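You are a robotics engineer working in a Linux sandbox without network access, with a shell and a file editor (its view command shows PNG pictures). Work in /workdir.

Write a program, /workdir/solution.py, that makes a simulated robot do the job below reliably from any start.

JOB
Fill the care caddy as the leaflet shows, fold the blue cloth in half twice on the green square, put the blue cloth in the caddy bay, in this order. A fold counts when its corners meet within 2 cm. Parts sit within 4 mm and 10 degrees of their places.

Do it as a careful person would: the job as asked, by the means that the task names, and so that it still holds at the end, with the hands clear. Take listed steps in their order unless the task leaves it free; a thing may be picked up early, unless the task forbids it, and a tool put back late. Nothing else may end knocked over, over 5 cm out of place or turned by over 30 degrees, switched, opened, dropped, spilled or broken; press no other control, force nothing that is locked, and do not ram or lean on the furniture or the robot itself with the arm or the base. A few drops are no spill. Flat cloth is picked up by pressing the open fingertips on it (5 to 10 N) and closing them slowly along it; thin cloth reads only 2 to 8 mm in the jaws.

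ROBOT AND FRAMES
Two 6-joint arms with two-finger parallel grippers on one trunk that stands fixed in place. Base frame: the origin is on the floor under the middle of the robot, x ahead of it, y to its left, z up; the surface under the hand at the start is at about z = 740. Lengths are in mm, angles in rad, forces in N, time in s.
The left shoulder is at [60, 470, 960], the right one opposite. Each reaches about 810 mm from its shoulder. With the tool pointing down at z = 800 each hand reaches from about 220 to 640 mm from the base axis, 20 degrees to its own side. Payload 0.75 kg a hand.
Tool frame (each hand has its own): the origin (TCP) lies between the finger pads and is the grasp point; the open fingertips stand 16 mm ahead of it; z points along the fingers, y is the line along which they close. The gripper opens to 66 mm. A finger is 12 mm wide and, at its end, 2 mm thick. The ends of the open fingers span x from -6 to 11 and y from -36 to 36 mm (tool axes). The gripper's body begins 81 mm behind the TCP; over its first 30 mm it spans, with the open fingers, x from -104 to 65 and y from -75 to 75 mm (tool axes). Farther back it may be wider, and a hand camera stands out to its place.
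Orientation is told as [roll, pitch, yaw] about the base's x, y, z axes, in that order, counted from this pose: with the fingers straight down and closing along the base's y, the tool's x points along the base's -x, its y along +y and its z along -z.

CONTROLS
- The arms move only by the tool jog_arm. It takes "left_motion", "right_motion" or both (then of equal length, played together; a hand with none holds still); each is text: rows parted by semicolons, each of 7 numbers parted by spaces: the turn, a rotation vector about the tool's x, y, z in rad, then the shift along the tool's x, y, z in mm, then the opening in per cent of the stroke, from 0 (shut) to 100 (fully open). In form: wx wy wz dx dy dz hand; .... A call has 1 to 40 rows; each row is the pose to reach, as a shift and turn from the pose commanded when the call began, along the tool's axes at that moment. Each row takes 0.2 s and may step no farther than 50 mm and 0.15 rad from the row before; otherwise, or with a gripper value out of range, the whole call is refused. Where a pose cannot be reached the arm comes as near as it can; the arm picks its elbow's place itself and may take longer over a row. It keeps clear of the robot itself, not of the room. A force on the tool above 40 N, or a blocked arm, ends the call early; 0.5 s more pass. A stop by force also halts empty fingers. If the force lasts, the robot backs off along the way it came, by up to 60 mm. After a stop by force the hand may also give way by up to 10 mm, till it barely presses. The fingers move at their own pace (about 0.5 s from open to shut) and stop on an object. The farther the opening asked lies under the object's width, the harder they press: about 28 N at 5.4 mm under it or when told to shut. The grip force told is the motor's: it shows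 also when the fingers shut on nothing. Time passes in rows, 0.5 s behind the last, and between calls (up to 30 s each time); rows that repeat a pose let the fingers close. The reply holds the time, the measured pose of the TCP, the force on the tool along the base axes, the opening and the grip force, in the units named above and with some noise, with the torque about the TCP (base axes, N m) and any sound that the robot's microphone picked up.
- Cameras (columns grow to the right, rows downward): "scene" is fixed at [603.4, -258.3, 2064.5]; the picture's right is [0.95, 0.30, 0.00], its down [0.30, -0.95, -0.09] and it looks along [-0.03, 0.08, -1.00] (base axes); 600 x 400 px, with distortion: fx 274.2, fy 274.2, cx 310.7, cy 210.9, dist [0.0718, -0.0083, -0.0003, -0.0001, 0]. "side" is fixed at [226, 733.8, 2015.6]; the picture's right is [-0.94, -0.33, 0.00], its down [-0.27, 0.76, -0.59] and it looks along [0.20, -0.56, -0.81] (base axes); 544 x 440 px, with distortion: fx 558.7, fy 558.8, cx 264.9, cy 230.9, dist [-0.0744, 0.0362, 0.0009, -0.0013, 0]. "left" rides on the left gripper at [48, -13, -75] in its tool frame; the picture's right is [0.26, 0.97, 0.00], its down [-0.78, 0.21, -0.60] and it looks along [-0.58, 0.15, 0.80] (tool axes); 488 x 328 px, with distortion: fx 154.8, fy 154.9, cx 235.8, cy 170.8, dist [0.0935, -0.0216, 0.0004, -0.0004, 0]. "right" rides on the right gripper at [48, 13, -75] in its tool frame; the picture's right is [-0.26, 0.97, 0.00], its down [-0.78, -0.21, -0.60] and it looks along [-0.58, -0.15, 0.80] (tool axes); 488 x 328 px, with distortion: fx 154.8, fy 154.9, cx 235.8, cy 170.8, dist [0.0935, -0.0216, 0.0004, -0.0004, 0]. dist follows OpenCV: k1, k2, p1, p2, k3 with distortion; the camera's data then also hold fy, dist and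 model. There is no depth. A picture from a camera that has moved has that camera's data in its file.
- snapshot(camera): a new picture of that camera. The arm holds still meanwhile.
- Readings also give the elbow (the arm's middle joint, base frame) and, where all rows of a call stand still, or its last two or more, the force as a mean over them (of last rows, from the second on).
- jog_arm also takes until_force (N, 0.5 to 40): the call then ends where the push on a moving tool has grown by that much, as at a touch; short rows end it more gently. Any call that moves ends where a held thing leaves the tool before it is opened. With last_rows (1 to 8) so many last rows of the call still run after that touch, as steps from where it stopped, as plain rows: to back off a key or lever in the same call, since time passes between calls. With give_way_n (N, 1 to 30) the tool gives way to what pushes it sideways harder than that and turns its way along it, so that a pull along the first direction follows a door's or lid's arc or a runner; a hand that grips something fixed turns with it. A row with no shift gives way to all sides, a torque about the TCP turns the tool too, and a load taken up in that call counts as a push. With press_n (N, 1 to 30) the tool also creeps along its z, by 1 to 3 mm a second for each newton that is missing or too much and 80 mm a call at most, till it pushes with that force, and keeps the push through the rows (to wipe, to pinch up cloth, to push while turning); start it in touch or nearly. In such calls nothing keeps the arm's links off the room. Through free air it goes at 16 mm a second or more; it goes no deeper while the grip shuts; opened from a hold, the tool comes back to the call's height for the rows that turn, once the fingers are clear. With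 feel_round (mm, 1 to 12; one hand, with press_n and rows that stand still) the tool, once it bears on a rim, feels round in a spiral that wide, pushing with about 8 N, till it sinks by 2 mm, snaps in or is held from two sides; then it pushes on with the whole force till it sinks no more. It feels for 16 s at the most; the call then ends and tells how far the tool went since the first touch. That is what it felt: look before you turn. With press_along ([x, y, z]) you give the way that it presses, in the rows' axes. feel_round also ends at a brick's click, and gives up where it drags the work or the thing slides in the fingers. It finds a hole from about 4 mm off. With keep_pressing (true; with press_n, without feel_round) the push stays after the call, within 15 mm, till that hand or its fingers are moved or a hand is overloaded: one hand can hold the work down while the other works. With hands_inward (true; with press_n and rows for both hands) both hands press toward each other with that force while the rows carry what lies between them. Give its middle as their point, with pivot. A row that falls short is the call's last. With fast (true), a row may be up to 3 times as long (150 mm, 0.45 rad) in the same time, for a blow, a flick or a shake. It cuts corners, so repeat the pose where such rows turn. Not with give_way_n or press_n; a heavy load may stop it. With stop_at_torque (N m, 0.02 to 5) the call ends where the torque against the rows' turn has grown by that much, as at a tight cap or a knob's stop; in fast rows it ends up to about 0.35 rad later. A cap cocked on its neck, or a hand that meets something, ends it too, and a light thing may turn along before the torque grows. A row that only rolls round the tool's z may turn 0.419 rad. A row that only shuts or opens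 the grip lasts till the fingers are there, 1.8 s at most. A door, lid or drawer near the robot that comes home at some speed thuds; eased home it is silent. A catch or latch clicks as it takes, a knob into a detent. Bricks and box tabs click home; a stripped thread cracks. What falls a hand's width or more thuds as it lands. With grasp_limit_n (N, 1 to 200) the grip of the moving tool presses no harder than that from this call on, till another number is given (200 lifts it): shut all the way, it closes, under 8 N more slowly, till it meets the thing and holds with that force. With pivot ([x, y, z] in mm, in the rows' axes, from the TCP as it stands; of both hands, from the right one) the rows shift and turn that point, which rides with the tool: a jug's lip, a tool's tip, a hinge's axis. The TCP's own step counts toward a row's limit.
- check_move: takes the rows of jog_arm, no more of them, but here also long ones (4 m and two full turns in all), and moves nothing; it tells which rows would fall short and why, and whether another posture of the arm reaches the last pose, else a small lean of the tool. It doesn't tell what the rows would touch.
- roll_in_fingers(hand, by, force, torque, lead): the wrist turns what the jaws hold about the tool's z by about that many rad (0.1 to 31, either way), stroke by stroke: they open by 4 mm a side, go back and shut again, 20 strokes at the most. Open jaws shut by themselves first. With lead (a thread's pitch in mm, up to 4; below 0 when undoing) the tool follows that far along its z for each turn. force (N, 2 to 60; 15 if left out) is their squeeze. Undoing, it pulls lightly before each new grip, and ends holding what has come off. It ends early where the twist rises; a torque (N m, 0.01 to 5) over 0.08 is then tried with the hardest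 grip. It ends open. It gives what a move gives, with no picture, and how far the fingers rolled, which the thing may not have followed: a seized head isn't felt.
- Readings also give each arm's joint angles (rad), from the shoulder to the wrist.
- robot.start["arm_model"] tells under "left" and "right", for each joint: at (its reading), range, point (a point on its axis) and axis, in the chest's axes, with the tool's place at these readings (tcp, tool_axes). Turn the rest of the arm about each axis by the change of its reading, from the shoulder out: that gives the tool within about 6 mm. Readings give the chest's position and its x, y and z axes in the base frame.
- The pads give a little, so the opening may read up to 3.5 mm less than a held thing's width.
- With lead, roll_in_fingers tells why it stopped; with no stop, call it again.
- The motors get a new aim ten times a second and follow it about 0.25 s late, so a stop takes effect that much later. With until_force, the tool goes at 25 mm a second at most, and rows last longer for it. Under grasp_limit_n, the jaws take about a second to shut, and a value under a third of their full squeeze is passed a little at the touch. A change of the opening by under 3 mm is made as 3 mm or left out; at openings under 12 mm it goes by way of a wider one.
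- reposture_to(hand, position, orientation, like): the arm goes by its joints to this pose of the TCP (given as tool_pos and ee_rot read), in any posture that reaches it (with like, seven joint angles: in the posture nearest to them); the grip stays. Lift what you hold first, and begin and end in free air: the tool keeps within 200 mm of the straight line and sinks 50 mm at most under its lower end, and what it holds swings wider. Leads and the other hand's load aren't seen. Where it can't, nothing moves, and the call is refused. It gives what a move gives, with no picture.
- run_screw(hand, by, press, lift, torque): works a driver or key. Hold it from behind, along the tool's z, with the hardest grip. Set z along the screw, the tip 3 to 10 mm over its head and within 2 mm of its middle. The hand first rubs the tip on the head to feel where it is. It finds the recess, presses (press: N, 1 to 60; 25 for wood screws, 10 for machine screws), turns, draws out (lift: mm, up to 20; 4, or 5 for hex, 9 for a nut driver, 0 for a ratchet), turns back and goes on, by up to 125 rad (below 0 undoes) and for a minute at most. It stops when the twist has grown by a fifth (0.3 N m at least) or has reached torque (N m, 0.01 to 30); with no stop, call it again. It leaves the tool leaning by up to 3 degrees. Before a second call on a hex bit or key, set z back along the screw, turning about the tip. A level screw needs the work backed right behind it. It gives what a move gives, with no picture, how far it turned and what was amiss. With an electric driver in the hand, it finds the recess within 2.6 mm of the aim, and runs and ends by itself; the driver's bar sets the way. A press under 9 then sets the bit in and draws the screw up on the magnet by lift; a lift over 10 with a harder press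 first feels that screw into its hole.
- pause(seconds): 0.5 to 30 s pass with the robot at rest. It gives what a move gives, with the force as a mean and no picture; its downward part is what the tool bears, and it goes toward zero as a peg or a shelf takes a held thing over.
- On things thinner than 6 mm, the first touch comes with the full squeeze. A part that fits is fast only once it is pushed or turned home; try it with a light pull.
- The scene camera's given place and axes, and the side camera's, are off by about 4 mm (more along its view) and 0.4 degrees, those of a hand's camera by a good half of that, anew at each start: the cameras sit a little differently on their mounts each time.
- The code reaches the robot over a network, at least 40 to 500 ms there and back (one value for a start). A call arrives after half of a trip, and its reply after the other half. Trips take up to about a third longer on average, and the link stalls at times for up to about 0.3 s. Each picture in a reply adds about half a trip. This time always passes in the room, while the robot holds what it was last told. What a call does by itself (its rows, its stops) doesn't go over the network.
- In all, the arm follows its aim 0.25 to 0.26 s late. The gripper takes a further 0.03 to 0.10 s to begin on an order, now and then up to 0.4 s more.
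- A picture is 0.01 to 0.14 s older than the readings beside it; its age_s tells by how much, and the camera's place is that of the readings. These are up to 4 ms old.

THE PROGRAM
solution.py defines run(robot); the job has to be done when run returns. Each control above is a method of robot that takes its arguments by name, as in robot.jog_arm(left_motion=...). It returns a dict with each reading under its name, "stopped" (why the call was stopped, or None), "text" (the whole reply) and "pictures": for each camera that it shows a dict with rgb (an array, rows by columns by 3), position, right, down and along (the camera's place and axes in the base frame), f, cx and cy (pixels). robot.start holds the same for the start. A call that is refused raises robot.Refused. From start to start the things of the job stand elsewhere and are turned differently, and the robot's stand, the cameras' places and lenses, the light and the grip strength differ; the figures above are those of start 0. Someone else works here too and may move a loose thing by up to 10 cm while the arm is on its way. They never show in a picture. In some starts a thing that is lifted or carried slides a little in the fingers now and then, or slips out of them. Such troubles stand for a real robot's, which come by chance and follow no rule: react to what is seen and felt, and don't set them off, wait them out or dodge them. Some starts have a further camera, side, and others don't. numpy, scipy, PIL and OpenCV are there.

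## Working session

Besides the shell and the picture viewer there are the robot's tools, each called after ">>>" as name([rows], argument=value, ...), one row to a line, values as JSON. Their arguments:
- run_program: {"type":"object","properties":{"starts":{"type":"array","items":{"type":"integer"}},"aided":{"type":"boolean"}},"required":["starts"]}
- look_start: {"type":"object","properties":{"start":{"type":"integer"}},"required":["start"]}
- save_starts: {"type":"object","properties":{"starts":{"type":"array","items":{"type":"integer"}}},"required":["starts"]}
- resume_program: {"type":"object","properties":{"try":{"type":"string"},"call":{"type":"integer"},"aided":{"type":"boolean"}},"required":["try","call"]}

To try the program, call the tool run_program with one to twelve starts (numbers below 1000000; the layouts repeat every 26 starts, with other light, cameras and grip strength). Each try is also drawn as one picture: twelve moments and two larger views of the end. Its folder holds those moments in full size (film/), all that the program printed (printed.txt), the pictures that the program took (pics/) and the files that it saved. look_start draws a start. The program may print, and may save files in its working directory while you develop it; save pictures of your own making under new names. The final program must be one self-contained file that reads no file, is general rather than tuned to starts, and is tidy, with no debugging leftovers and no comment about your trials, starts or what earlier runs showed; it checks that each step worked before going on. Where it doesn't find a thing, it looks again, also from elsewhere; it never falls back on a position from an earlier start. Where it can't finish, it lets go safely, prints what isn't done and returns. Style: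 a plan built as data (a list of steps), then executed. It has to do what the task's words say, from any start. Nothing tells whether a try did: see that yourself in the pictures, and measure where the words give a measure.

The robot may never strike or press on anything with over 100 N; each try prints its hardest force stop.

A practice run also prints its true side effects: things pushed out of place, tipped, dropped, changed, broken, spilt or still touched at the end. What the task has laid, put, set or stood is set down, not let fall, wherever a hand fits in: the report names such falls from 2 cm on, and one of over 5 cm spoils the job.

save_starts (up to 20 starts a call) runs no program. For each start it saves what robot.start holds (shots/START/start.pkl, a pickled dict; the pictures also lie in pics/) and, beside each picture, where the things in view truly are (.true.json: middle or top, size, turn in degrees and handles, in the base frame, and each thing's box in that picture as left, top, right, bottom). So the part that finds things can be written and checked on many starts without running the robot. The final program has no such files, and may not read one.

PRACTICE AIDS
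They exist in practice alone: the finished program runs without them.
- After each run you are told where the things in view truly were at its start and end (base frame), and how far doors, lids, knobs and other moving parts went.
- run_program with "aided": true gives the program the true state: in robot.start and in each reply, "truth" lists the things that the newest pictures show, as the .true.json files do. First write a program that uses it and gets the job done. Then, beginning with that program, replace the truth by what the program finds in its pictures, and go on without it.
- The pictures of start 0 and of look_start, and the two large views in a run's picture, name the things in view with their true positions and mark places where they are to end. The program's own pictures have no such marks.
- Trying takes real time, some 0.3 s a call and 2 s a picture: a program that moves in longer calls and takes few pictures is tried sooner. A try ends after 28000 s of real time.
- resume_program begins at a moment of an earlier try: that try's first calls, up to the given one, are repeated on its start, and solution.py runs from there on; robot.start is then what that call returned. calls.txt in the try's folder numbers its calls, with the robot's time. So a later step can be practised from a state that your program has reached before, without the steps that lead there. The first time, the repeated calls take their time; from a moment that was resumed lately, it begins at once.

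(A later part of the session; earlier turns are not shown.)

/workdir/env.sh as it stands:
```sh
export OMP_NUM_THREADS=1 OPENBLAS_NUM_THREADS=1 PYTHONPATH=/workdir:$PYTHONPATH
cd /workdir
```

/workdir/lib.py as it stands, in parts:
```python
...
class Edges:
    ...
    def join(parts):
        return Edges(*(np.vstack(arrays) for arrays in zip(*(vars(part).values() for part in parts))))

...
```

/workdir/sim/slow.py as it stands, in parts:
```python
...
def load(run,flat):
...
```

```bash
cd /workdir; for r in 094_start1 094_start8 096_start8 104_start160 104_start163 104_start169 048_start19 058_start5; do echo == $r; grep -v '^      ' runs/$r/full.txt | grep -v '^==' | grep -B3 -A3 "slipped\|left the tool" | cut -c1-170 | head -24; done; grep -n "HOLES\b\|BAY_\|CADDY_HALF\|RING_COLOURS =" src/40_calibration.py | head -20; sed -n 1,60p src/40_calibration.py
```

```text
== 094_start1
  R   w 4.5 in hand [[-4, 4, 2], [2, -4, 12]] slack 26
  R two W2 spread 13/18 z [16, 9, 3, 1] top 29 open 0.28 ADBC [[-3,6,16],[2,-5,9],[2,4,3],[-2,-4,1]] drift [-5, -2]
  R pat spread 13/18 z [16, 9, 3, 1] top 29 open 0.28
   [394] stopped in row 8 (right hand): the held thing left the tool; the commanded pose is now the measured one ['stopped in row 8 (right hand): the held thing left the 
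  R   w 20.3 4.2 end 5 lean 40.0 spread 17/22 z [43, 37, 29, 29] top 53 open 0.2
  R bay T0 spread 21/22 z [44, 39, 33, 34] top 45 open 0.22 [[-54,-87,40],[-73,-97,35],[-60,-97,29],[-66,-100,30]] outline [[-85,17],[-73,-97],[63,-87],[43,7]]
  R bay shoved [13, 40] -3 lean 46 spread 21/22 z [21, 19, 7, 5] top 35 open 0.25 [[-44,-70,17],[-65,-66,15],[-47,-71,3],[-53,-73,1]] outline [[-67,62],[-65,-66],[80,-48]
== 094_start8
   refit bottle 0.86
   before closing [0.5 0.8 0.8]
   width 30.2
   [119] stopped in row 6 (left hand): the held thing left the tool; the commanded pose is now the measured one ['stopped in row 6 (left hand): the held thing left the to
looking again, since the left arm was stopped: stopped in row 6 (left hand): the held thing left the tool; the commanded pose is now the measured one
  survey tub 0.8 lid 0.9 bot 8.5 cap 3.4 red 7.0 yel 6.5 pur 5.3
  move bottle right cost 54 [352.  99. 740.] tilt 20
   refit bottle 0.77
== 096_start8
   [104] None ["right hand out of reach, approached as far as the arm can: row 1 (row 1: the arm would meet the robot's body; short by 4.0 mm and 0.0 rad)"]
  R fixB lift w3.2 A [20, 25] B [15, -5] top 33 crease [0, 140, 138, 132, 130, 134, 134] drift [-36, 11] -17
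  R   slid {'A': array([18, 29]), 'B': array([32,  9])}
   [121] stopped in row 7 (right hand): the held thing left the tool; the commanded pose is now the measured one ['stopped in row 7 (right hand): the held thing left the 
  R   w 8.1 in hand [[-6, -13, 8], [5, 0, 0]] slack 30
  R two spread 265/265 z [3, 1, 12, 4] top 26 open 0.54 ADBC [[234,9,3],[261,5,1],[3,16,12],[-3,-16,4]] drift [-1, 0]
  R   corner at 82, w 8.7 slack 24 spread 273/273 z [3, 1, 14, 3] top 25 open 0.52
== 104_start160
   refit tub 0.73
   before closing [0.6 0.5 1.2]
   width 42.4
   [65] stopped in row 6 (left hand): the held thing left the tool; the commanded pose is now the measured one ['stopped in row 6 (left hand): the held thing left the too
looking again, since the left arm was stopped: stopped in row 6 (left hand): the held thing left the tool; the commanded pose is now the measured one
  survey tub 1.2 lid 1.8 bot 3.1 cap 2.0 red 1.9 yel 52.1 pur 2.6
  move tub left cost 42 [553.  227.7 744. ] tilt 10
   refit tub 0.73
   refit tub 0.84
   before closing [-0.4  0.2  0.7]
   width 42.2
   [96] stopped in row 7 (left hand): the held thing left the tool; the commanded pose is now the measured one ['stopped in row 7 (left hand): the held thing left the too
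looking again, since the left arm was stopped: stopped in row 7 (left hand): the held thing left the tool; the commanded pose is now the measured one
  survey tub 186.0 lid 1.6 bot 2.9 cap 1.6 red 1.7 yel 52.0 pur 2.2
  move tub left cost 75 [553.  227.7 744. ] tilt 50
   refit tub 0.46
== 104_start163
   refit tub 0.78
   before closing [ 0.4 -0.3  0.8]
   width 42.8
   [65] stopped in row 6 (left hand): the held thing left the tool; the commanded pose is now the measured one ['stopped in row 6 (left hand): the held thing left the too
looking again, since the left arm was stopped: stopped in row 6 (left hand): the held thing left the tool; the commanded pose is now the measured one
  survey tub 1.4 lid 0.7 bot 2.3 cap 1.5 red 2.6 yel 2.2 pur 1.7
  move tub left cost 45 [604.7 224.2 744. ] tilt 10
   refit tub 0.67
--
   refit bottle 0.62
   before closing [ 0.3  0.4 -0.8]
   width 30.6
   [151] stopped in row 6 (left hand): the held thing left the tool; the commanded pose is now the measured one ['stopped in row 6 (left hand): the held thing left the to
looking again, since the left arm was stopped: stopped in row 6 (left hand): the held thing left the tool; the commanded pose is now the measured one
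   [159] None ['heard: thud']
  survey tub 0.2 lid 0.5 bot ? cap 1.4 red 3.0 yel 3.7 pur 2.0
  R open 0.00 err [[7,-6],[2,2],[3,2],[0,1]] top 3.0
== 104_start169
   refit tub 0.81
   before closing [-0.2  0.9  0.7]
   width 42.8
   [85] stopped in row 7 (left hand): the held thing left the tool; the commanded pose is now the measured one ['stopped in row 7 (left hand): the held thing left the too
looking again, since the left arm was stopped: stopped in row 7 (left hand): the held thing left the tool; the commanded pose is now the measured one
  survey tub 14.9 lid 1.7 bot 2.2 cap 6.4 red 2.6 yel 2.2 pur 1.7
  move tub left cost 54 [562.5 217.6 744. ] tilt 10
   refit tub 0.31
--
   refit bottle 0.64
   before closing [ 0.5 -0.2  0.8]
   width 30.6
   [221] stopped in row 6 (left hand): the held thing left the tool; the commanded pose is now the measured one ['stopped in row 6 (left hand): the held thing left the to
looking again, since the left arm was stopped: stopped in row 6 (left hand): the held thing left the tool; the commanded pose is now the measured one
   [222] stopped in row 6 (left hand): the held thing left the tool; the commanded pose is now the measured one ['stopped in row 6 (left hand): the held thing left the to
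  survey tub 1.3 lid 1.4 bot 1.4 cap 4.2 red 3.0 yel 2.1 pur 2.0
  move bottle left cost 29 [472.  217.9 744. ] tilt 10
   refit bottle 0.72
== 048_start19
calibrated on 17 pictures; 86% of the left camera's edges fit, 86% of the right camera's edges fit
   [49] None ['right hand out of reach, approached as far as the arm can: row 2 (row 2: joint 2 at its end (1 is at the shoulder); short by 9.0 mm and 0.0 rad)']
   [55] stopped in row 5 (right hand): the held thing left the tool; the commanded pose is now the measured one ['stopped in row 5 (right hand): the held thing left the t
   one in 36 w 2.0 0.0 slack -5 high [[229, 76, 1], [4, 142, 1], [284, -142, 1], [1, -139, 1]]
Traceback (most recent call last):
  File "/workdir/dev/wrap.py", line 35, in g
== 058_start5
   [62] stopped in row 9 (right hand): the held thing left the tool; the commanded pose is now the measured one ['stopped in row 9 (right hand): the held thing left the t
h w 6.5 slack -1142 tip [-2, 0, 3]
    2.3 [1, 0, 74] [[-91, -133, 3], [62, -144, 1], [-99, 141, 1], [78, 131, 1]] 87.0
    2.3 [-61, 0, 150] [[-53, -94, 3], [-72, -97, 1], [-45, 81, 1], [2, 33, 1]] 162.0
3:CADDY_HALF = (95.0, 150.0)        # in the caddy's frame the bay lies towards -y, the pockets towards +y
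4:HOLES = {"tub": (45.0, 117.8, 23.5), "bottle": (-45.0, 117.8, 17.25),           # x, y, radius
6:RING_COLOURS = ("red", "yellow", "purple")
8:BAY_CENTRE, BAY_HALF = np.array([0.0, -55.0, 0.0]), 90.0
13:def caddy_edges(eye, holes=HOLES):
16:    for name, (x, y, radius) in ((name, HOLES[name]) for name in holes):
23:    outline = rectangle(*CADDY_HALF, "dark", 10)
30:    foot = caddy @ pose([CADDY_HALF[0] + 20, -70, TABLE - DECK], turn([0, np.radians(27), 0]))
62:            centre = yellow - turn([0, 0, yaw]) @ [*HOLES["yellow"][:2], 0]
130:            centres = [[*HOLES[colour][:2], 0] for colour in RING_COLOURS]
142:                    marks.append((0, caddy, caddy_edges(apply(inverse(caddy), picture.eye), HOLES if reach < 6 else ())))
# ---------------------------------------------------------------- caddy, green square and calibration

CADDY_HALF = (95.0, 150.0)        # in the caddy's frame the bay lies towards -y, the pockets towards +y
HOLES = {"tub": (45.0, 117.8, 23.5), "bottle": (-45.0, 117.8, 17.25),           # x, y, radius
         "red": (60.0, 61.2, 11.25), "yellow": (0.0, 61.2, 11.25), "purple": (-60.0, 61.2, 11.25)}
RING_COLOURS = ("red", "yellow", "purple")
RING_RADIUS = 16.0
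BAY_CENTRE, BAY_HALF = np.array([0.0, -55.0, 0.0]), 90.0
SQUARE_HALF = 300.0
SQUARE_EDGES = rectangle(SQUARE_HALF, SQUARE_HALF, "green", 15)


def caddy_edges(eye, holes=HOLES):
    """The caddy's edges in its own frame, without those whose near wall would blur them."""
    parts = []
    for name, (x, y, radius) in ((name, HOLES[name]) for name in holes):
        if name in RING_COLOURS:
            hole = rim((x, y, 0), radius, name)
            parts += [rim((x, y, 0), RING_RADIUS, name),
                      Edges(hole.points, hole.tangents, -hole.normals, hole.colours)]
        else:
            parts.append(rim((x, y, 0), radius, "dark", 32))
    outline = rectangle(*CADDY_HALF, "dark", 10)
    facing = np.sum((eye - outline.points) * outline.normals, 1) > 0
    return Edges.join(parts + [outline.only(~facing)])


def leaflet_block(caddy):
    """The room behind the caddy, where the leaflet leans."""
    foot = caddy @ pose([CADDY_HALF[0] + 20, -70, TABLE - DECK], turn([0, np.radians(27), 0]))
    return Block(foot @ pose([100, 0, 150]), (100, 350, 150))


def table_grid(x_range, y_range, step, z):
    x, y = np.meshgrid(np.arange(*x_range, step), np.arange(*y_range, step), indexing="ij")
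    return np.stack([x, y, np.full(x.shape, z)], -1)


def find_caddy(picture):
    """The caddy's pose from its three coloured rings, with a score, as this picture alone shows it."""
    step = 2.0
    grid = table_grid((200, 900), (-300, 550), step, DECK)
    pixels = picture.pixels(grid)
    rgb = picture.sample(picture.rgb, pixels) * picture.shows(pixels)[..., None]
    distance = np.hypot(*np.mgrid[-12:13, -12:13]) * step
    on, inside, outside = (np.float32(m / m.sum()) for m in
                           (abs(distance - 13.6) < 2.6, distance < 7, abs(distance - 22) < 2.5))
    dark = np.clip((0.85 - cv2.filter2D(rgb.min(2), -1, outside)) * 4, 0, 1)
    peaks = {}
    for colour in RING_COLOURS:
        signal = signal_of(rgb, colour).clip(0)
        ring, core, surround = (cv2.filter2D(signal, -1, kernel) for kernel in (on, inside, outside))
        score = (ring - np.maximum(core, surround)) * dark
        found = np.argwhere((score == ndimage.maximum_filter(score, 9)) & (score > 0.015))
        peaks[colour] = sorted(((score[i, j], *grid[i, j]) for i, j in found), reverse=True)[:6]
    best = 0.0, None
    for triple in itertools.product(*peaks.values()):
        scores, (red, yellow, purple) = np.array(triple)[:, 0], np.array(triple)[:, 1:]
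        score = np.prod(scores) ** (1 / 3)
        if 95 < norm(red - purple) < 150 and norm(yellow - (red + purple) / 2) < 6 and score > best[0]:
```

```bash
cd /workdir; . ./env.sh; sed -n 145,162p runs/104_start163/calls.txt | cut -c1-260; grep -n "move bottle" runs/104_start163/full.txt; python - <<'E'
import pickle,numpy as np
L=pickle.load(open('/workdir/runs/104_start163/log.pkl','rb'))
print(type(L),len(L))
for k in range(146,154):
    e=L[k]
    print(k,type(e), [type(x) for x in e] if isinstance(e,(tuple,list)) else e.keys())
E
cat dev/wrap.py | head -80; cat src/25_gripper.py
```

```text
145 292.6 s jog_arm
146 292.7 s snapshot
147 293.6 s jog_arm
148 294.4 s jog_arm
149 295.1 s jog_arm
150 296.6 s jog_arm
151 299.1 s jog_arm
152 301.1 s jog_arm
153 304.6 s jog_arm
154 307.5 s jog_arm
155 307.6 s snapshot
156 309.5 s jog_arm
157 309.6 s snapshot
158 313.3 s jog_arm
159 316.7 s jog_arm
160 317.0 s snapshot
161 319.1 s jog_arm
162 319.1 s snapshot
67:  move bottle left cost 22 [515.6 223.5 744. ] tilt 0
<class 'tuple'> 2
import pickle, time, sys, traceback, glob, os
import numpy as np
np.set_printoptions(linewidth=200,suppress=True,precision=1)
class Rec:
    def __init__(s,robot): s._r=robot; s.start=robot.start; s.Refused=robot.Refused; s.log=[]; s.base=0; s.truth={t['name']:t for t in robot.start.get('truth',[])}
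    def __reduce__(s): return (dict,())
    def __getattr__(s,n):
        if n.startswith('_'): raise AttributeError(n)
        def call(**kw):
            r=getattr(s._r,n)(**kw); s.log.append((n,kw,r))
            for t in r.get('truth',[]) or []: s.truth[t['name']]=t
            extra=[l for l in r['text'].split('\n') if not l.startswith(('left_','right_','chest','clock','left joints','right joints','taken','stops so far'))]
            if extra or r['stopped']: print('   [%d]'%(s.base+len(s.log)),r['stopped'],extra)
            return r
        return call
    def checkpoint(s,state,name=''):
        import lib
        n=s.base+len(s.log); print(f'== checkpoint {n} {name}')
        pickle.dump((n,state,s.truth,s.log[-1][2].get('clock')),open(f'ck_{n:04d}.pkl','wb'))
    def restore(s,path):
        s.base,state,s.truth,_=pickle.load(open(path,'rb')); return state
class Tee:
    """Everything goes to full.txt; only lines that are not indented (or all, with VERBOSE) go to the console."""
    def __init__(s,out): s.out=out; s.f=open('full.txt','w'); s.buf=''
    def write(s,t):
        s.f.write(t); s.f.flush(); s.buf+=t
        while '\n' in s.buf:
            l,s.buf=s.buf.split('\n',1)
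            if VERBOSE[0] or not l.startswith((' ','==')) or l.startswith('  File'): s.out.write(l+'\n')
    def flush(s): s.out.flush()
VERBOSE=[False]
def recorded(f):
    def g(robot):
        r=Rec(robot); t=time.time(); out=sys.stdout; sys.stdout=Tee(out)
        try: f(r)
        except Exception: traceback.print_exc(file=sys.stdout)
        finally: pickle.dump((r.start,r.log),open('log.pkl','wb')); print(' calls %d wall %.0f cpu %.0f'%(len(r.log),time.time()-t,time.process_time())); sys.stdout=out
    return g
# ---------------------------------------------------------------- the gripper's shape and what it must keep off

FINGERTIP = 16.0
FINGER_SECTIONS = np.array([      # in the tool frame: z, least x, greatest x, inner face, outer face
    (FINGERTIP, -4, 9, 0, 3), (-28, -17, 21, 2, 19), (-40, -23, 29, 3, 25), (-56, -25, 29, 4, 26),
    (-60, -19, 22, 4, 25), (-81, -19, 22, 4, 23)], float)


def finger_corners(width, side):
    """The four corners of each cross-section of one finger."""
    return np.array([[(x, side * (width / 2 + y), z) for x in (low, high) for y in (inner, outer)]
                     for z, low, high, inner, outer in FINGER_SECTIONS])


def finger_mask(picture):
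    """Where the fingers hide the room from their hand's camera."""
    mask = np.zeros(picture.size, np.uint8)
    for side in (-1, 1):
        sections = picture.pixels(apply(picture.tool, finger_corners(picture.width, side)))
        for pair in zip(sections, sections[1:]):
            cv2.fillConvexPoly(mask, cv2.convexHull(np.vstack(pair).round().astype(np.int32)), 255)
    return cv2.dilate(mask, np.ones((5, 5), np.uint8))


def box_points(*ranges, spacing=16):
    axes = [np.linspace(low, high, int((high - low) / spacing) + 2) for low, high in ranges]
    points = np.stack(np.meshgrid(*axes), -1).reshape(-1, 3)
    return points[np.any((points == points.min(0)) | (points == points.max(0)), 1)]


HAND_POINTS = np.vstack([box_points((-25, 27), (-75, 75), (-102, -81)),                 # rail
                         box_points((-40, 25), (-30, 30), (-200, -102), spacing=30),    # motor and wrist
                         box_points((40, 65), (-24, 24), (-95, -70)),                   # camera
                         box_points((-108, -55), (-22, 22), (-140, -95), spacing=22)])  # bracket


def finger_points(width):
    """Points on the outer faces and the edges of both fingers."""
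    points = []
    for side in (-1, 1):
        corners = finger_corners(width, side)
        corners = np.concatenate([corners, corners[:, 1::2].mean(1, keepdims=True)], 1)
        for first, second in zip(corners, corners[1:]):
            points += list(np.linspace(first, second, int((first[0, 2] - second[0, 2]) / 8) + 1, endpoint=False))
    return np.vstack(points)


@dataclass
class Block:
    """A box to keep off, or with round set an upright cylinder in its frame."""
    frame: np.ndarray
    half: tuple
    round: bool = False

    def distance(self, points):
        local = np.abs(apply(inverse(self.frame), points))
        if self.round:
            local = np.stack([np.hypot(local[..., 0], local[..., 1]), local[..., 2]], -1)
        beyond = local - self.half
        return np.linalg.norm(np.maximum(beyond, 0), axis=-1) + np.minimum(beyond.max(-1), 0)


def clearance(points, blocks):
    return min(float(block.distance(points).min()) for block in blocks)


ROBOT_BLOCKS = [Block(pose([0, 0, 600]), (195, 700, 250)),
                *(Block(pose([60, y, 900]), (125, 130), round=True) for y in (470, -470))]

Traceback (most recent call last):
  File "<stdin>", line 5, in <module>
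IndexError: tuple index out of range
```

```bash
cd /workdir; . ./env.sh; python - <<'E'
import pickle,numpy as np
np.set_printoptions(precision=0,suppress=True,linewidth=200)
for run,ks in (('104_start163',(65,151)),('104_start160',(65,96)),('104_start169',(85,221)),('094_start8',(119,))):
    st,L=pickle.load(open(f'/workdir/runs/{run}/log.pkl','rb'))
    for k0 in ks:
        print(run,k0)
        for k in range(k0-3,k0):
            n,kw,r=L[k]
            rows=kw.get('left_motion','').split(';')
            print('  ',k+1,n,len(rows),'clock',r['clock'],np.array(r['left_tool_pos']),r['left_gripper_width'],r['left_finger_force'],'last',' '.join('%.0f'%float(x) for x in rows[-1].split()[3:6]))
        for k in range(k0,k0+25):
            n,kw,r=L[k]
            if n=='snapshot':
                t=[(t['name'][:10],np.array(t['middle']),{a:b for a,b in t.items() if a not in('name','middle','box','size','turn')}) for t in r.get('truth',[]) if t['name'] in('grease tub','oil bottle')]
                if t: print('   after',k+1,t); break
E
```

```text
104_start163 65
   63 jog_arm 1 clock 166.8 [357. 218. 780.] 66.0 0.1 last 1 -0 3
   64 jog_arm 1 clock 168.3 [356. 219. 780.] 42.8 25.0 last -0 -0 0
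   65 jog_arm 6 clock 170.6 [357. 220. 822.] 0.0 19.6 last -15 4 -52Traceback (most recent call last):
  File "<stdin>", line 14, in <module>
KeyError: 'middle'
```

View /workdir/runs/104_start160/film.png

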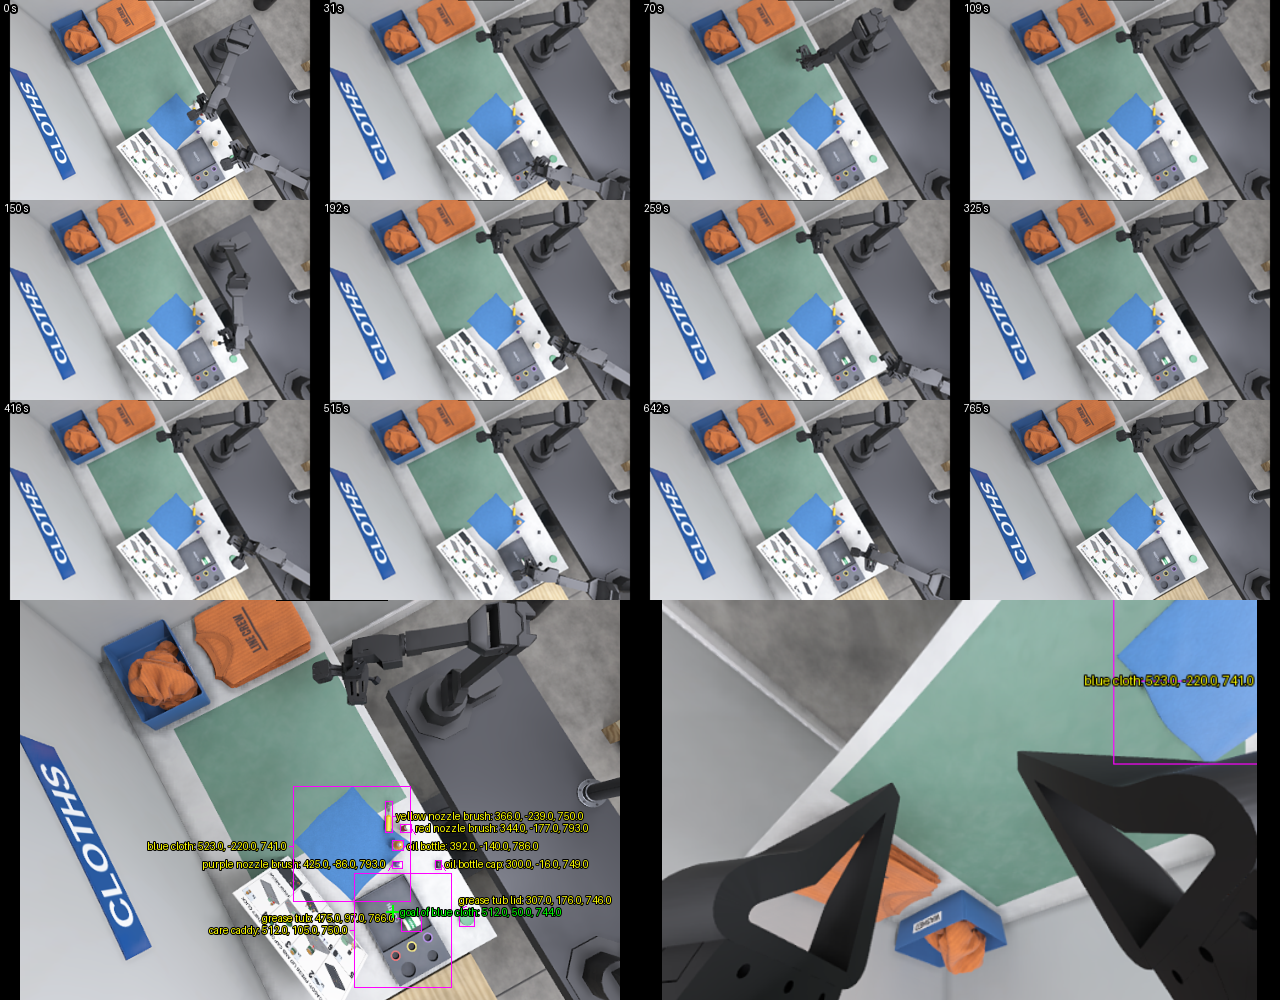

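```bash
cd /workdir; . ./env.sh; python - <<'E'
import pickle,numpy as np
np.set_printoptions(precision=0,suppress=True,linewidth=200)
for run,ks in (('104_start163',(65,151)),('104_start160',(65,96)),('104_start169',(85,221)),('094_start8',(119,))):
    st,L=pickle.load(open(f'/workdir/runs/{run}/log.pkl','rb'))
    for k0 in ks:
        print(run,k0)
        for k in range(k0-2,k0):
            n,kw,r=L[k]
            rows=kw.get('left_motion','').split(';')
            print('  ',k+1,n,len(rows),'clock',r['clock'],np.array(r['left_tool_pos']),np.degrees(r['left_ee_rot']),r['left_gripper_width'],'last',' '.join('%.0f'%float(x) for x in rows[-1].split()[3:6]))
        for k in range(k0,k0+25):
            n,kw,r=L[k]
            if n=='snapshot':
                t=[(t['name'][:10],{a:b for a,b in t.items() if a not in('name','box','size','turn')}) for t in r.get('truth',[]) if t['name'] in('grease tub','oil bottle')]
                if t: print('   after',k+1,str(t)[:330]); break
E
```

```text
104_start163 65
   64 jog_arm 1 clock 168.3 [356. 219. 780.] [  2. -10. -52.] 42.8 last -0 -0 0
   65 jog_arm 6 clock 170.6 [357. 220. 822.] [  2. -10. -52.] 0.0 last -15 4 -52
   after 69 [('grease tub', {'centre': [352.0, 227.0, 764.0], 'yaw': 38.0, 'tilt': 0, 'foot_top_z': [740.0, 788.0]}), ('oil bottle', {'centre': [407.0, 61.0, 785.0], 'yaw': 23.0, 'tilt': 0, 'foot_top_z': [740.0, 830.0]})]
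104_start163 151
   150 jog_arm 1 clock 296.6 [408.  53. 784.] [  3.  -0. -51.] 30.6 last -0 0 0
   151 jog_arm 6 clock 299.1 [408.  55. 827.] [  3.   0. -50.] 9.9 last -5 4 -60
   after 155 [('grease tub', {'centre': [608.0, 223.0, 768.0], 'yaw': -154.0, 'tilt': 0, 'foot_top_z': [744.0, 791.0]}), ('oil bottle', {'centre': [351.0, 470.0, 957.0], 'yaw': 66.0, 'tilt': 1, 'foot_top_z': [912.0, 1002.0]})]
104_start160 65
   64 jog_arm 1 clock 171.7 [368.  27. 785.] [-2.  2.  5.] 42.4 last 0 0 0
   65 jog_arm 6 clock 174.2 [366.  30. 816.] [-1.  3.  5.] 0.0 last -0 -5 -53
   after 69 [('grease tub', {'centre': [363.0, 45.0, 764.0], 'yaw': -102.0, 'tilt': 0, 'foot_top_z': [740.0, 788.0]}), ('oil bottle', {'centre': [392.0, -140.0, 786.0], 'yaw': 179.0, 'tilt': 2, 'foot_top_z': [741.0, 832.0]})]
104_start160 96
   95 jog_arm 6 clock 237.5 [361.  46. 817.] [ -2.  -8. -19.] 42.2 last -10 -7 -52
   96 jog_arm 12 clock 239.9 [482. 133. 821.] [ -3.  -9. -19.] 0.0 last -124 237 15
   after 100 [('grease tub', {'centre': [475.0, 97.0, 766.0], 'yaw': -89.0, 'tilt': 90, 'foot_top_z': [740.0, 792.0]}), ('oil bottle', {'centre': [392.0, -140.0, 786.0], 'yaw': 179.0, 'tilt': 2, 'foot_top_z': [741.0, 832.0]})]
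104_start169 85
   84 jog_arm 6 clock 233.2 [381. 174. 820.] [  6. -11.  -4.] 42.8 last -14 1 -54
   85 jog_arm 9 clock 235.8 [515. 203. 821.] [  5.  -7. -21.] 0.0 last -167 61 51
   after 89 [('grease tub', {'centre': [451.0, 189.0, 784.0], 'yaw': -154.0, 'tilt': 0, 'foot_top_z': [760.0, 807.0]}), ('oil bottle', {'centre': [301.0, 35.0, 785.0], 'yaw': 87.0, 'tilt': 0, 'foot_top_z': [740.0, 830.0]})]
104_start169 221
   220 jog_arm 1 clock 484.2 [310.  37. 785.] [  5.   3. -63.] 30.6 last 0 0 0
   221 jog_arm 6 clock 486.7 [312.  39. 829.] [  6.   3. -62.] 9.9 last -3 7 -61
   after 225 [('grease tub', {'centre': [558.0, 222.0, 768.0], 'yaw': -142.0, 'tilt': 0, 'foot_top_z': [744.0, 791.0]}), ('oil bottle', {'centre': [302.0, 37.0, 785.0], 'yaw': 93.0, 'tilt': 0, 'foot_top_z': [740.0, 830.0]})]
094_start8 119
   118 jog_arm 1 clock 247.5 [ 386. -153.  785.] [ -3. -48. -41.] 30.2 last 0 0 0
   119 jog_arm 10 clock 250.2 [ 384. -152.  852.] [ -3. -47. -42.] 0.0 last -105 -7 -93
   after 123 [('grease tub', {'centre': [607.0, 272.0, 768.0], 'yaw': -30.0, 'tilt': 0, 'foot_top_z': [744.0, 791.0]}), ('oil bottle', {'centre': [386.0, -161.0, 785.0], 'yaw': 140.0, 'tilt': 0, 'foot_top_z': [740.0, 830.0]})]
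```

```bash
cd /workdir; . ./env.sh; cat dev/full.py | head -120; grep -v '^      ' runs/104_start167/full.txt | tail -32 | cut -c1-170; python - <<'E'
import pickle,numpy as np
st,L=pickle.load(open('/workdir/runs/104_start167/log.pkl','rb'))
last={}
for k,(n,kw,r) in enumerate([('s',0,st)]+L):
    for t in r.get('truth',[]) or []:
        if t['name'] in('oil bottle cap','blue cloth') and n in('s','snapshot'):
            s=str({a:b for a,b in t.items() if a in('centre','yaw','tilt','own_corners')})
            c=np.array(t['centre'])
            if t['name'] not in last or np.abs(c-last[t['name']]).max()>3: print(k,t['name'],s); last[t['name']]=c
E
```

```text
"""Hooks that log the finished program's estimates against the truth (aided runs only)."""
from dev.view import *
import lib,pickle,os,glob
from dev.fold import enh,ri
from dev.filllib import errors,final,NAMES
lib.DEBUG=lambda *a:None
S=dict(order=None,shots=[])
def offset(b): return (b.square[:3,3]-b.robot.truth['green square']['top'])*[1,1,0]
def corners(b): return np.array(b.robot.truth['blue cloth']['own_corners'])+offset(b)
def true_cloth(b):
    c=corners(b)[S['order']]; return Cloth(c[:2].copy(),c[2:].copy())
def js(a): return str(ri(a)).replace(' ','')
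def note(b,tag,*more):
    if 'blue cloth' not in b.robot.truth: return
    c=corners(b); k=b.cloth; t=b.robot.truth['blue cloth']
    if tag.startswith('open'):
        S['order']=[int(np.argmin(np.linalg.norm(c-q,axis=1))) for q in np.vstack([k.lower,k.upper])]
        print('  R',tag,'err',js((np.vstack([k.lower,k.upper])-c[S['order']])[:,:2]),'top',t['top_z']-TABLE)
    elif tag=='strip':
        T=true_cloth(b); print('  R strip true A',js(T.gap(0)),'B',js(T.gap(1)),'seen',js(k.gap(0)),js(k.gap(1)),'err',js((np.vstack([k.upper,k.lower])-np.vstack([T.upper,T.lower]))[:,:2]),'DC %.0f top %.0f'%(norm(T.lower[0]-T.lower[1]),t['top_z']-TABLE),js(more[0]),'yaw %.0f'%bearing(T.frame(1)[:3,0]))
    elif tag.startswith('track'):
        T=true_cloth(b); print('  r',tag,'prior',js((more[1][:3,3]-T.lower[more[0]])[:2]),'err',js((k.lower-T.lower)[:,:2]),'gap',js(T.gap(more[0])),'top %.0f'%(t['top_z']-TABLE))
    elif tag.startswith('place'):
        T=true_cloth(b); print('  r',tag,'err',js(apply(inverse(more[0]),(T.lower[1]+T.upper[1])/2)[:2]*-1),'in hand AD',js(([T.upper[0],T.lower[0]]-apply(b.right.tool,TIP))@more[0][:3,:3]))
    elif tag=='stack':
        d=c[:,None]-c[None]; o=c[S['order']]; bay=lib.bay_frame(b)[:3,3]
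        print('  R stack spread %.0f/%.0f'%(np.linalg.norm(d[...,:2],axis=2).max(),np.linalg.norm(d,axis=2).max()),'DCAB',js(o-on_table(o[[1,3]].mean(0))),'top %.0f open %s'%(t['top_z']-TABLE,t['lies_open']),'from bay',js((np.mean(t['corners'],0)+offset(b)-bay)[:2]))
lib.NOTE=note
def checkpoint(b,name):
    pickle.dump(S['order'],open('order.pkl','wb')); b.robot.checkpoint((b,S['order']),name)
lib.CHECKPOINT=checkpoint
lib.REPORT=lambda b: b.robot.truth and print('  survey',errors(b))
_look=Arm.look
def look(arm):
    p=_look(arm); t=arm.robot.truth.get('blue cloth'); S['shots'].append((len(arm.robot.log)+arm.robot.base,p,t)); return p
Arm.look=look
def start_number(): return int(os.getcwd().split('start')[-1])
def restore(robot,run,name,which=-1):
    import re
    d=f'/workdir/runs/{run:03d}_start{start_number()}'; n=[int(m) for m in re.findall(rf'== checkpoint (\d+) .*{name}',open(d+'/full.txt').read())][which]
    b,S['order']=robot.restore(f'{d}/ck_{n:04d}.pkl'); b.robot=b.left.robot=b.right.robot=robot; return b
def logged(f):
    def run(robot):
        try: f(robot)
        finally:
            for _,p,_ in S['shots']: p.rgb=None
            pickle.dump((S['shots'],S['order']),open('looks.pkl','wb'))
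    return run
def looks(run):
    shots,order=pickle.load(open(f'/workdir/runs/{run}/looks.pkl','rb'))
    for _,p,_ in shots: p.update()
    return shots,order
def results(pattern,also=()):
    for l in sorted(glob.glob('/workdir/runs/'+pattern),key=lambda r:int(r.split('_start')[1])):
        print('==',l.split('_start')[1]); print('\n'.join(t.strip()[2*t.startswith('  R'):] for t in open(l+'/full.txt') if t.startswith(('  R',*also)) or 'Error' in t or 'Refused' in t or 'Trouble' in t or t.startswith(('Stopped','looking','the '))))
done: put the oil bottle in its pocket
== checkpoint 162 put the oil bottle in its pocket
  survey tub 1.3 lid 1.4 bot 2.2 cap ? red 2.3 yel 2.7 pur 2.1
  R open 0.52 err [[19,8],[5,2],[6,0],[3,1]] top 24.0
   refit yellow 1.00
   refit yellow 0.93
   before closing [ 0.1  0.4 -0.1]
   width 18.5
   refit yellow 0.97
   in hand [-0.6  0.5 -1.3] [ 0.3  3.5 -0.2]
   refit yellow 0.87
  R open 0.31 err [[6,0],[5,2],[6,0],[3,1]] top 24.0
  R open 0.41 err [[3,-5],[5,2],[6,1],[3,1]] top 24.0
  R open 0.08 err [[7,-1],[2,5],[3,-1],[5,-3]] top 25.0
  survey tub 1.3 lid 1.4 bot 2.2 cap ? red 2.3 yel 1.5 pur 2.1
looking again, since the cap is not to be seen
  survey tub 1.3 lid 1.4 bot 2.2 cap ? red 2.3 yel 1.4 pur 2.2
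looking again, since the cap is not to be seen
  survey tub 1.3 lid 1.4 bot 2.2 cap ? red 2.1 yel 1.5 pur 2.0
looking again, since the cap is not to be seen
  survey tub 1.3 lid 1.4 bot 2.2 cap ? red 2.4 yel 1.6 pur 2.4
looking again, since the cap is not to be seen
  survey tub 1.3 lid 1.4 bot 2.2 cap ? red 2.3 yel 1.5 pur 2.1
looking again, since the cap is not to be seen
  survey tub 1.3 lid 1.4 bot 2.2 cap ? red 1.8 yel 1.6 pur 2.7
looking again, since the cap is not to be seen
  survey tub 1.3 lid 1.4 bot 2.2 cap ? red 2.3 yel 1.7 pur 2.2
looking again, since the cap is not to be seen
  survey tub 1.3 lid 1.4 bot 2.2 cap ? red 2.1 yel 1.2 pur 2.2
looking again, since the cap is not to be seen
Stopped, since the cap could not be brought to its place. Not done: press the cap on the bottle; put the red brush in the red ring; put the yellow brush in the yellow rin
 calls 436 wall 1045 cpu 148
0 oil bottle cap {'centre': [418.0, -185.0, 749.0], 'yaw': 88.0, 'tilt': 90}
0 blue cloth {'centre': [542.0, -143.0, 745.0], 'own_corners': [[389.0, -11.0, 752.0], [405.0, -281.0, 741.0], [689.0, -272.0, 741.0], [661.0, 8.0, 743.0]]}
242 oil bottle cap {'centre': [398.0, -346.0, 749.0], 'yaw': 79.0, 'tilt': 90}
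242 blue cloth {'centre': [487.0, -467.0, 742.0], 'own_corners': [[352.0, -319.0, 741.0], [341.0, -601.0, 741.0], [624.0, -607.0, 741.0], [622.0, -325.0, 743.0]]}
```

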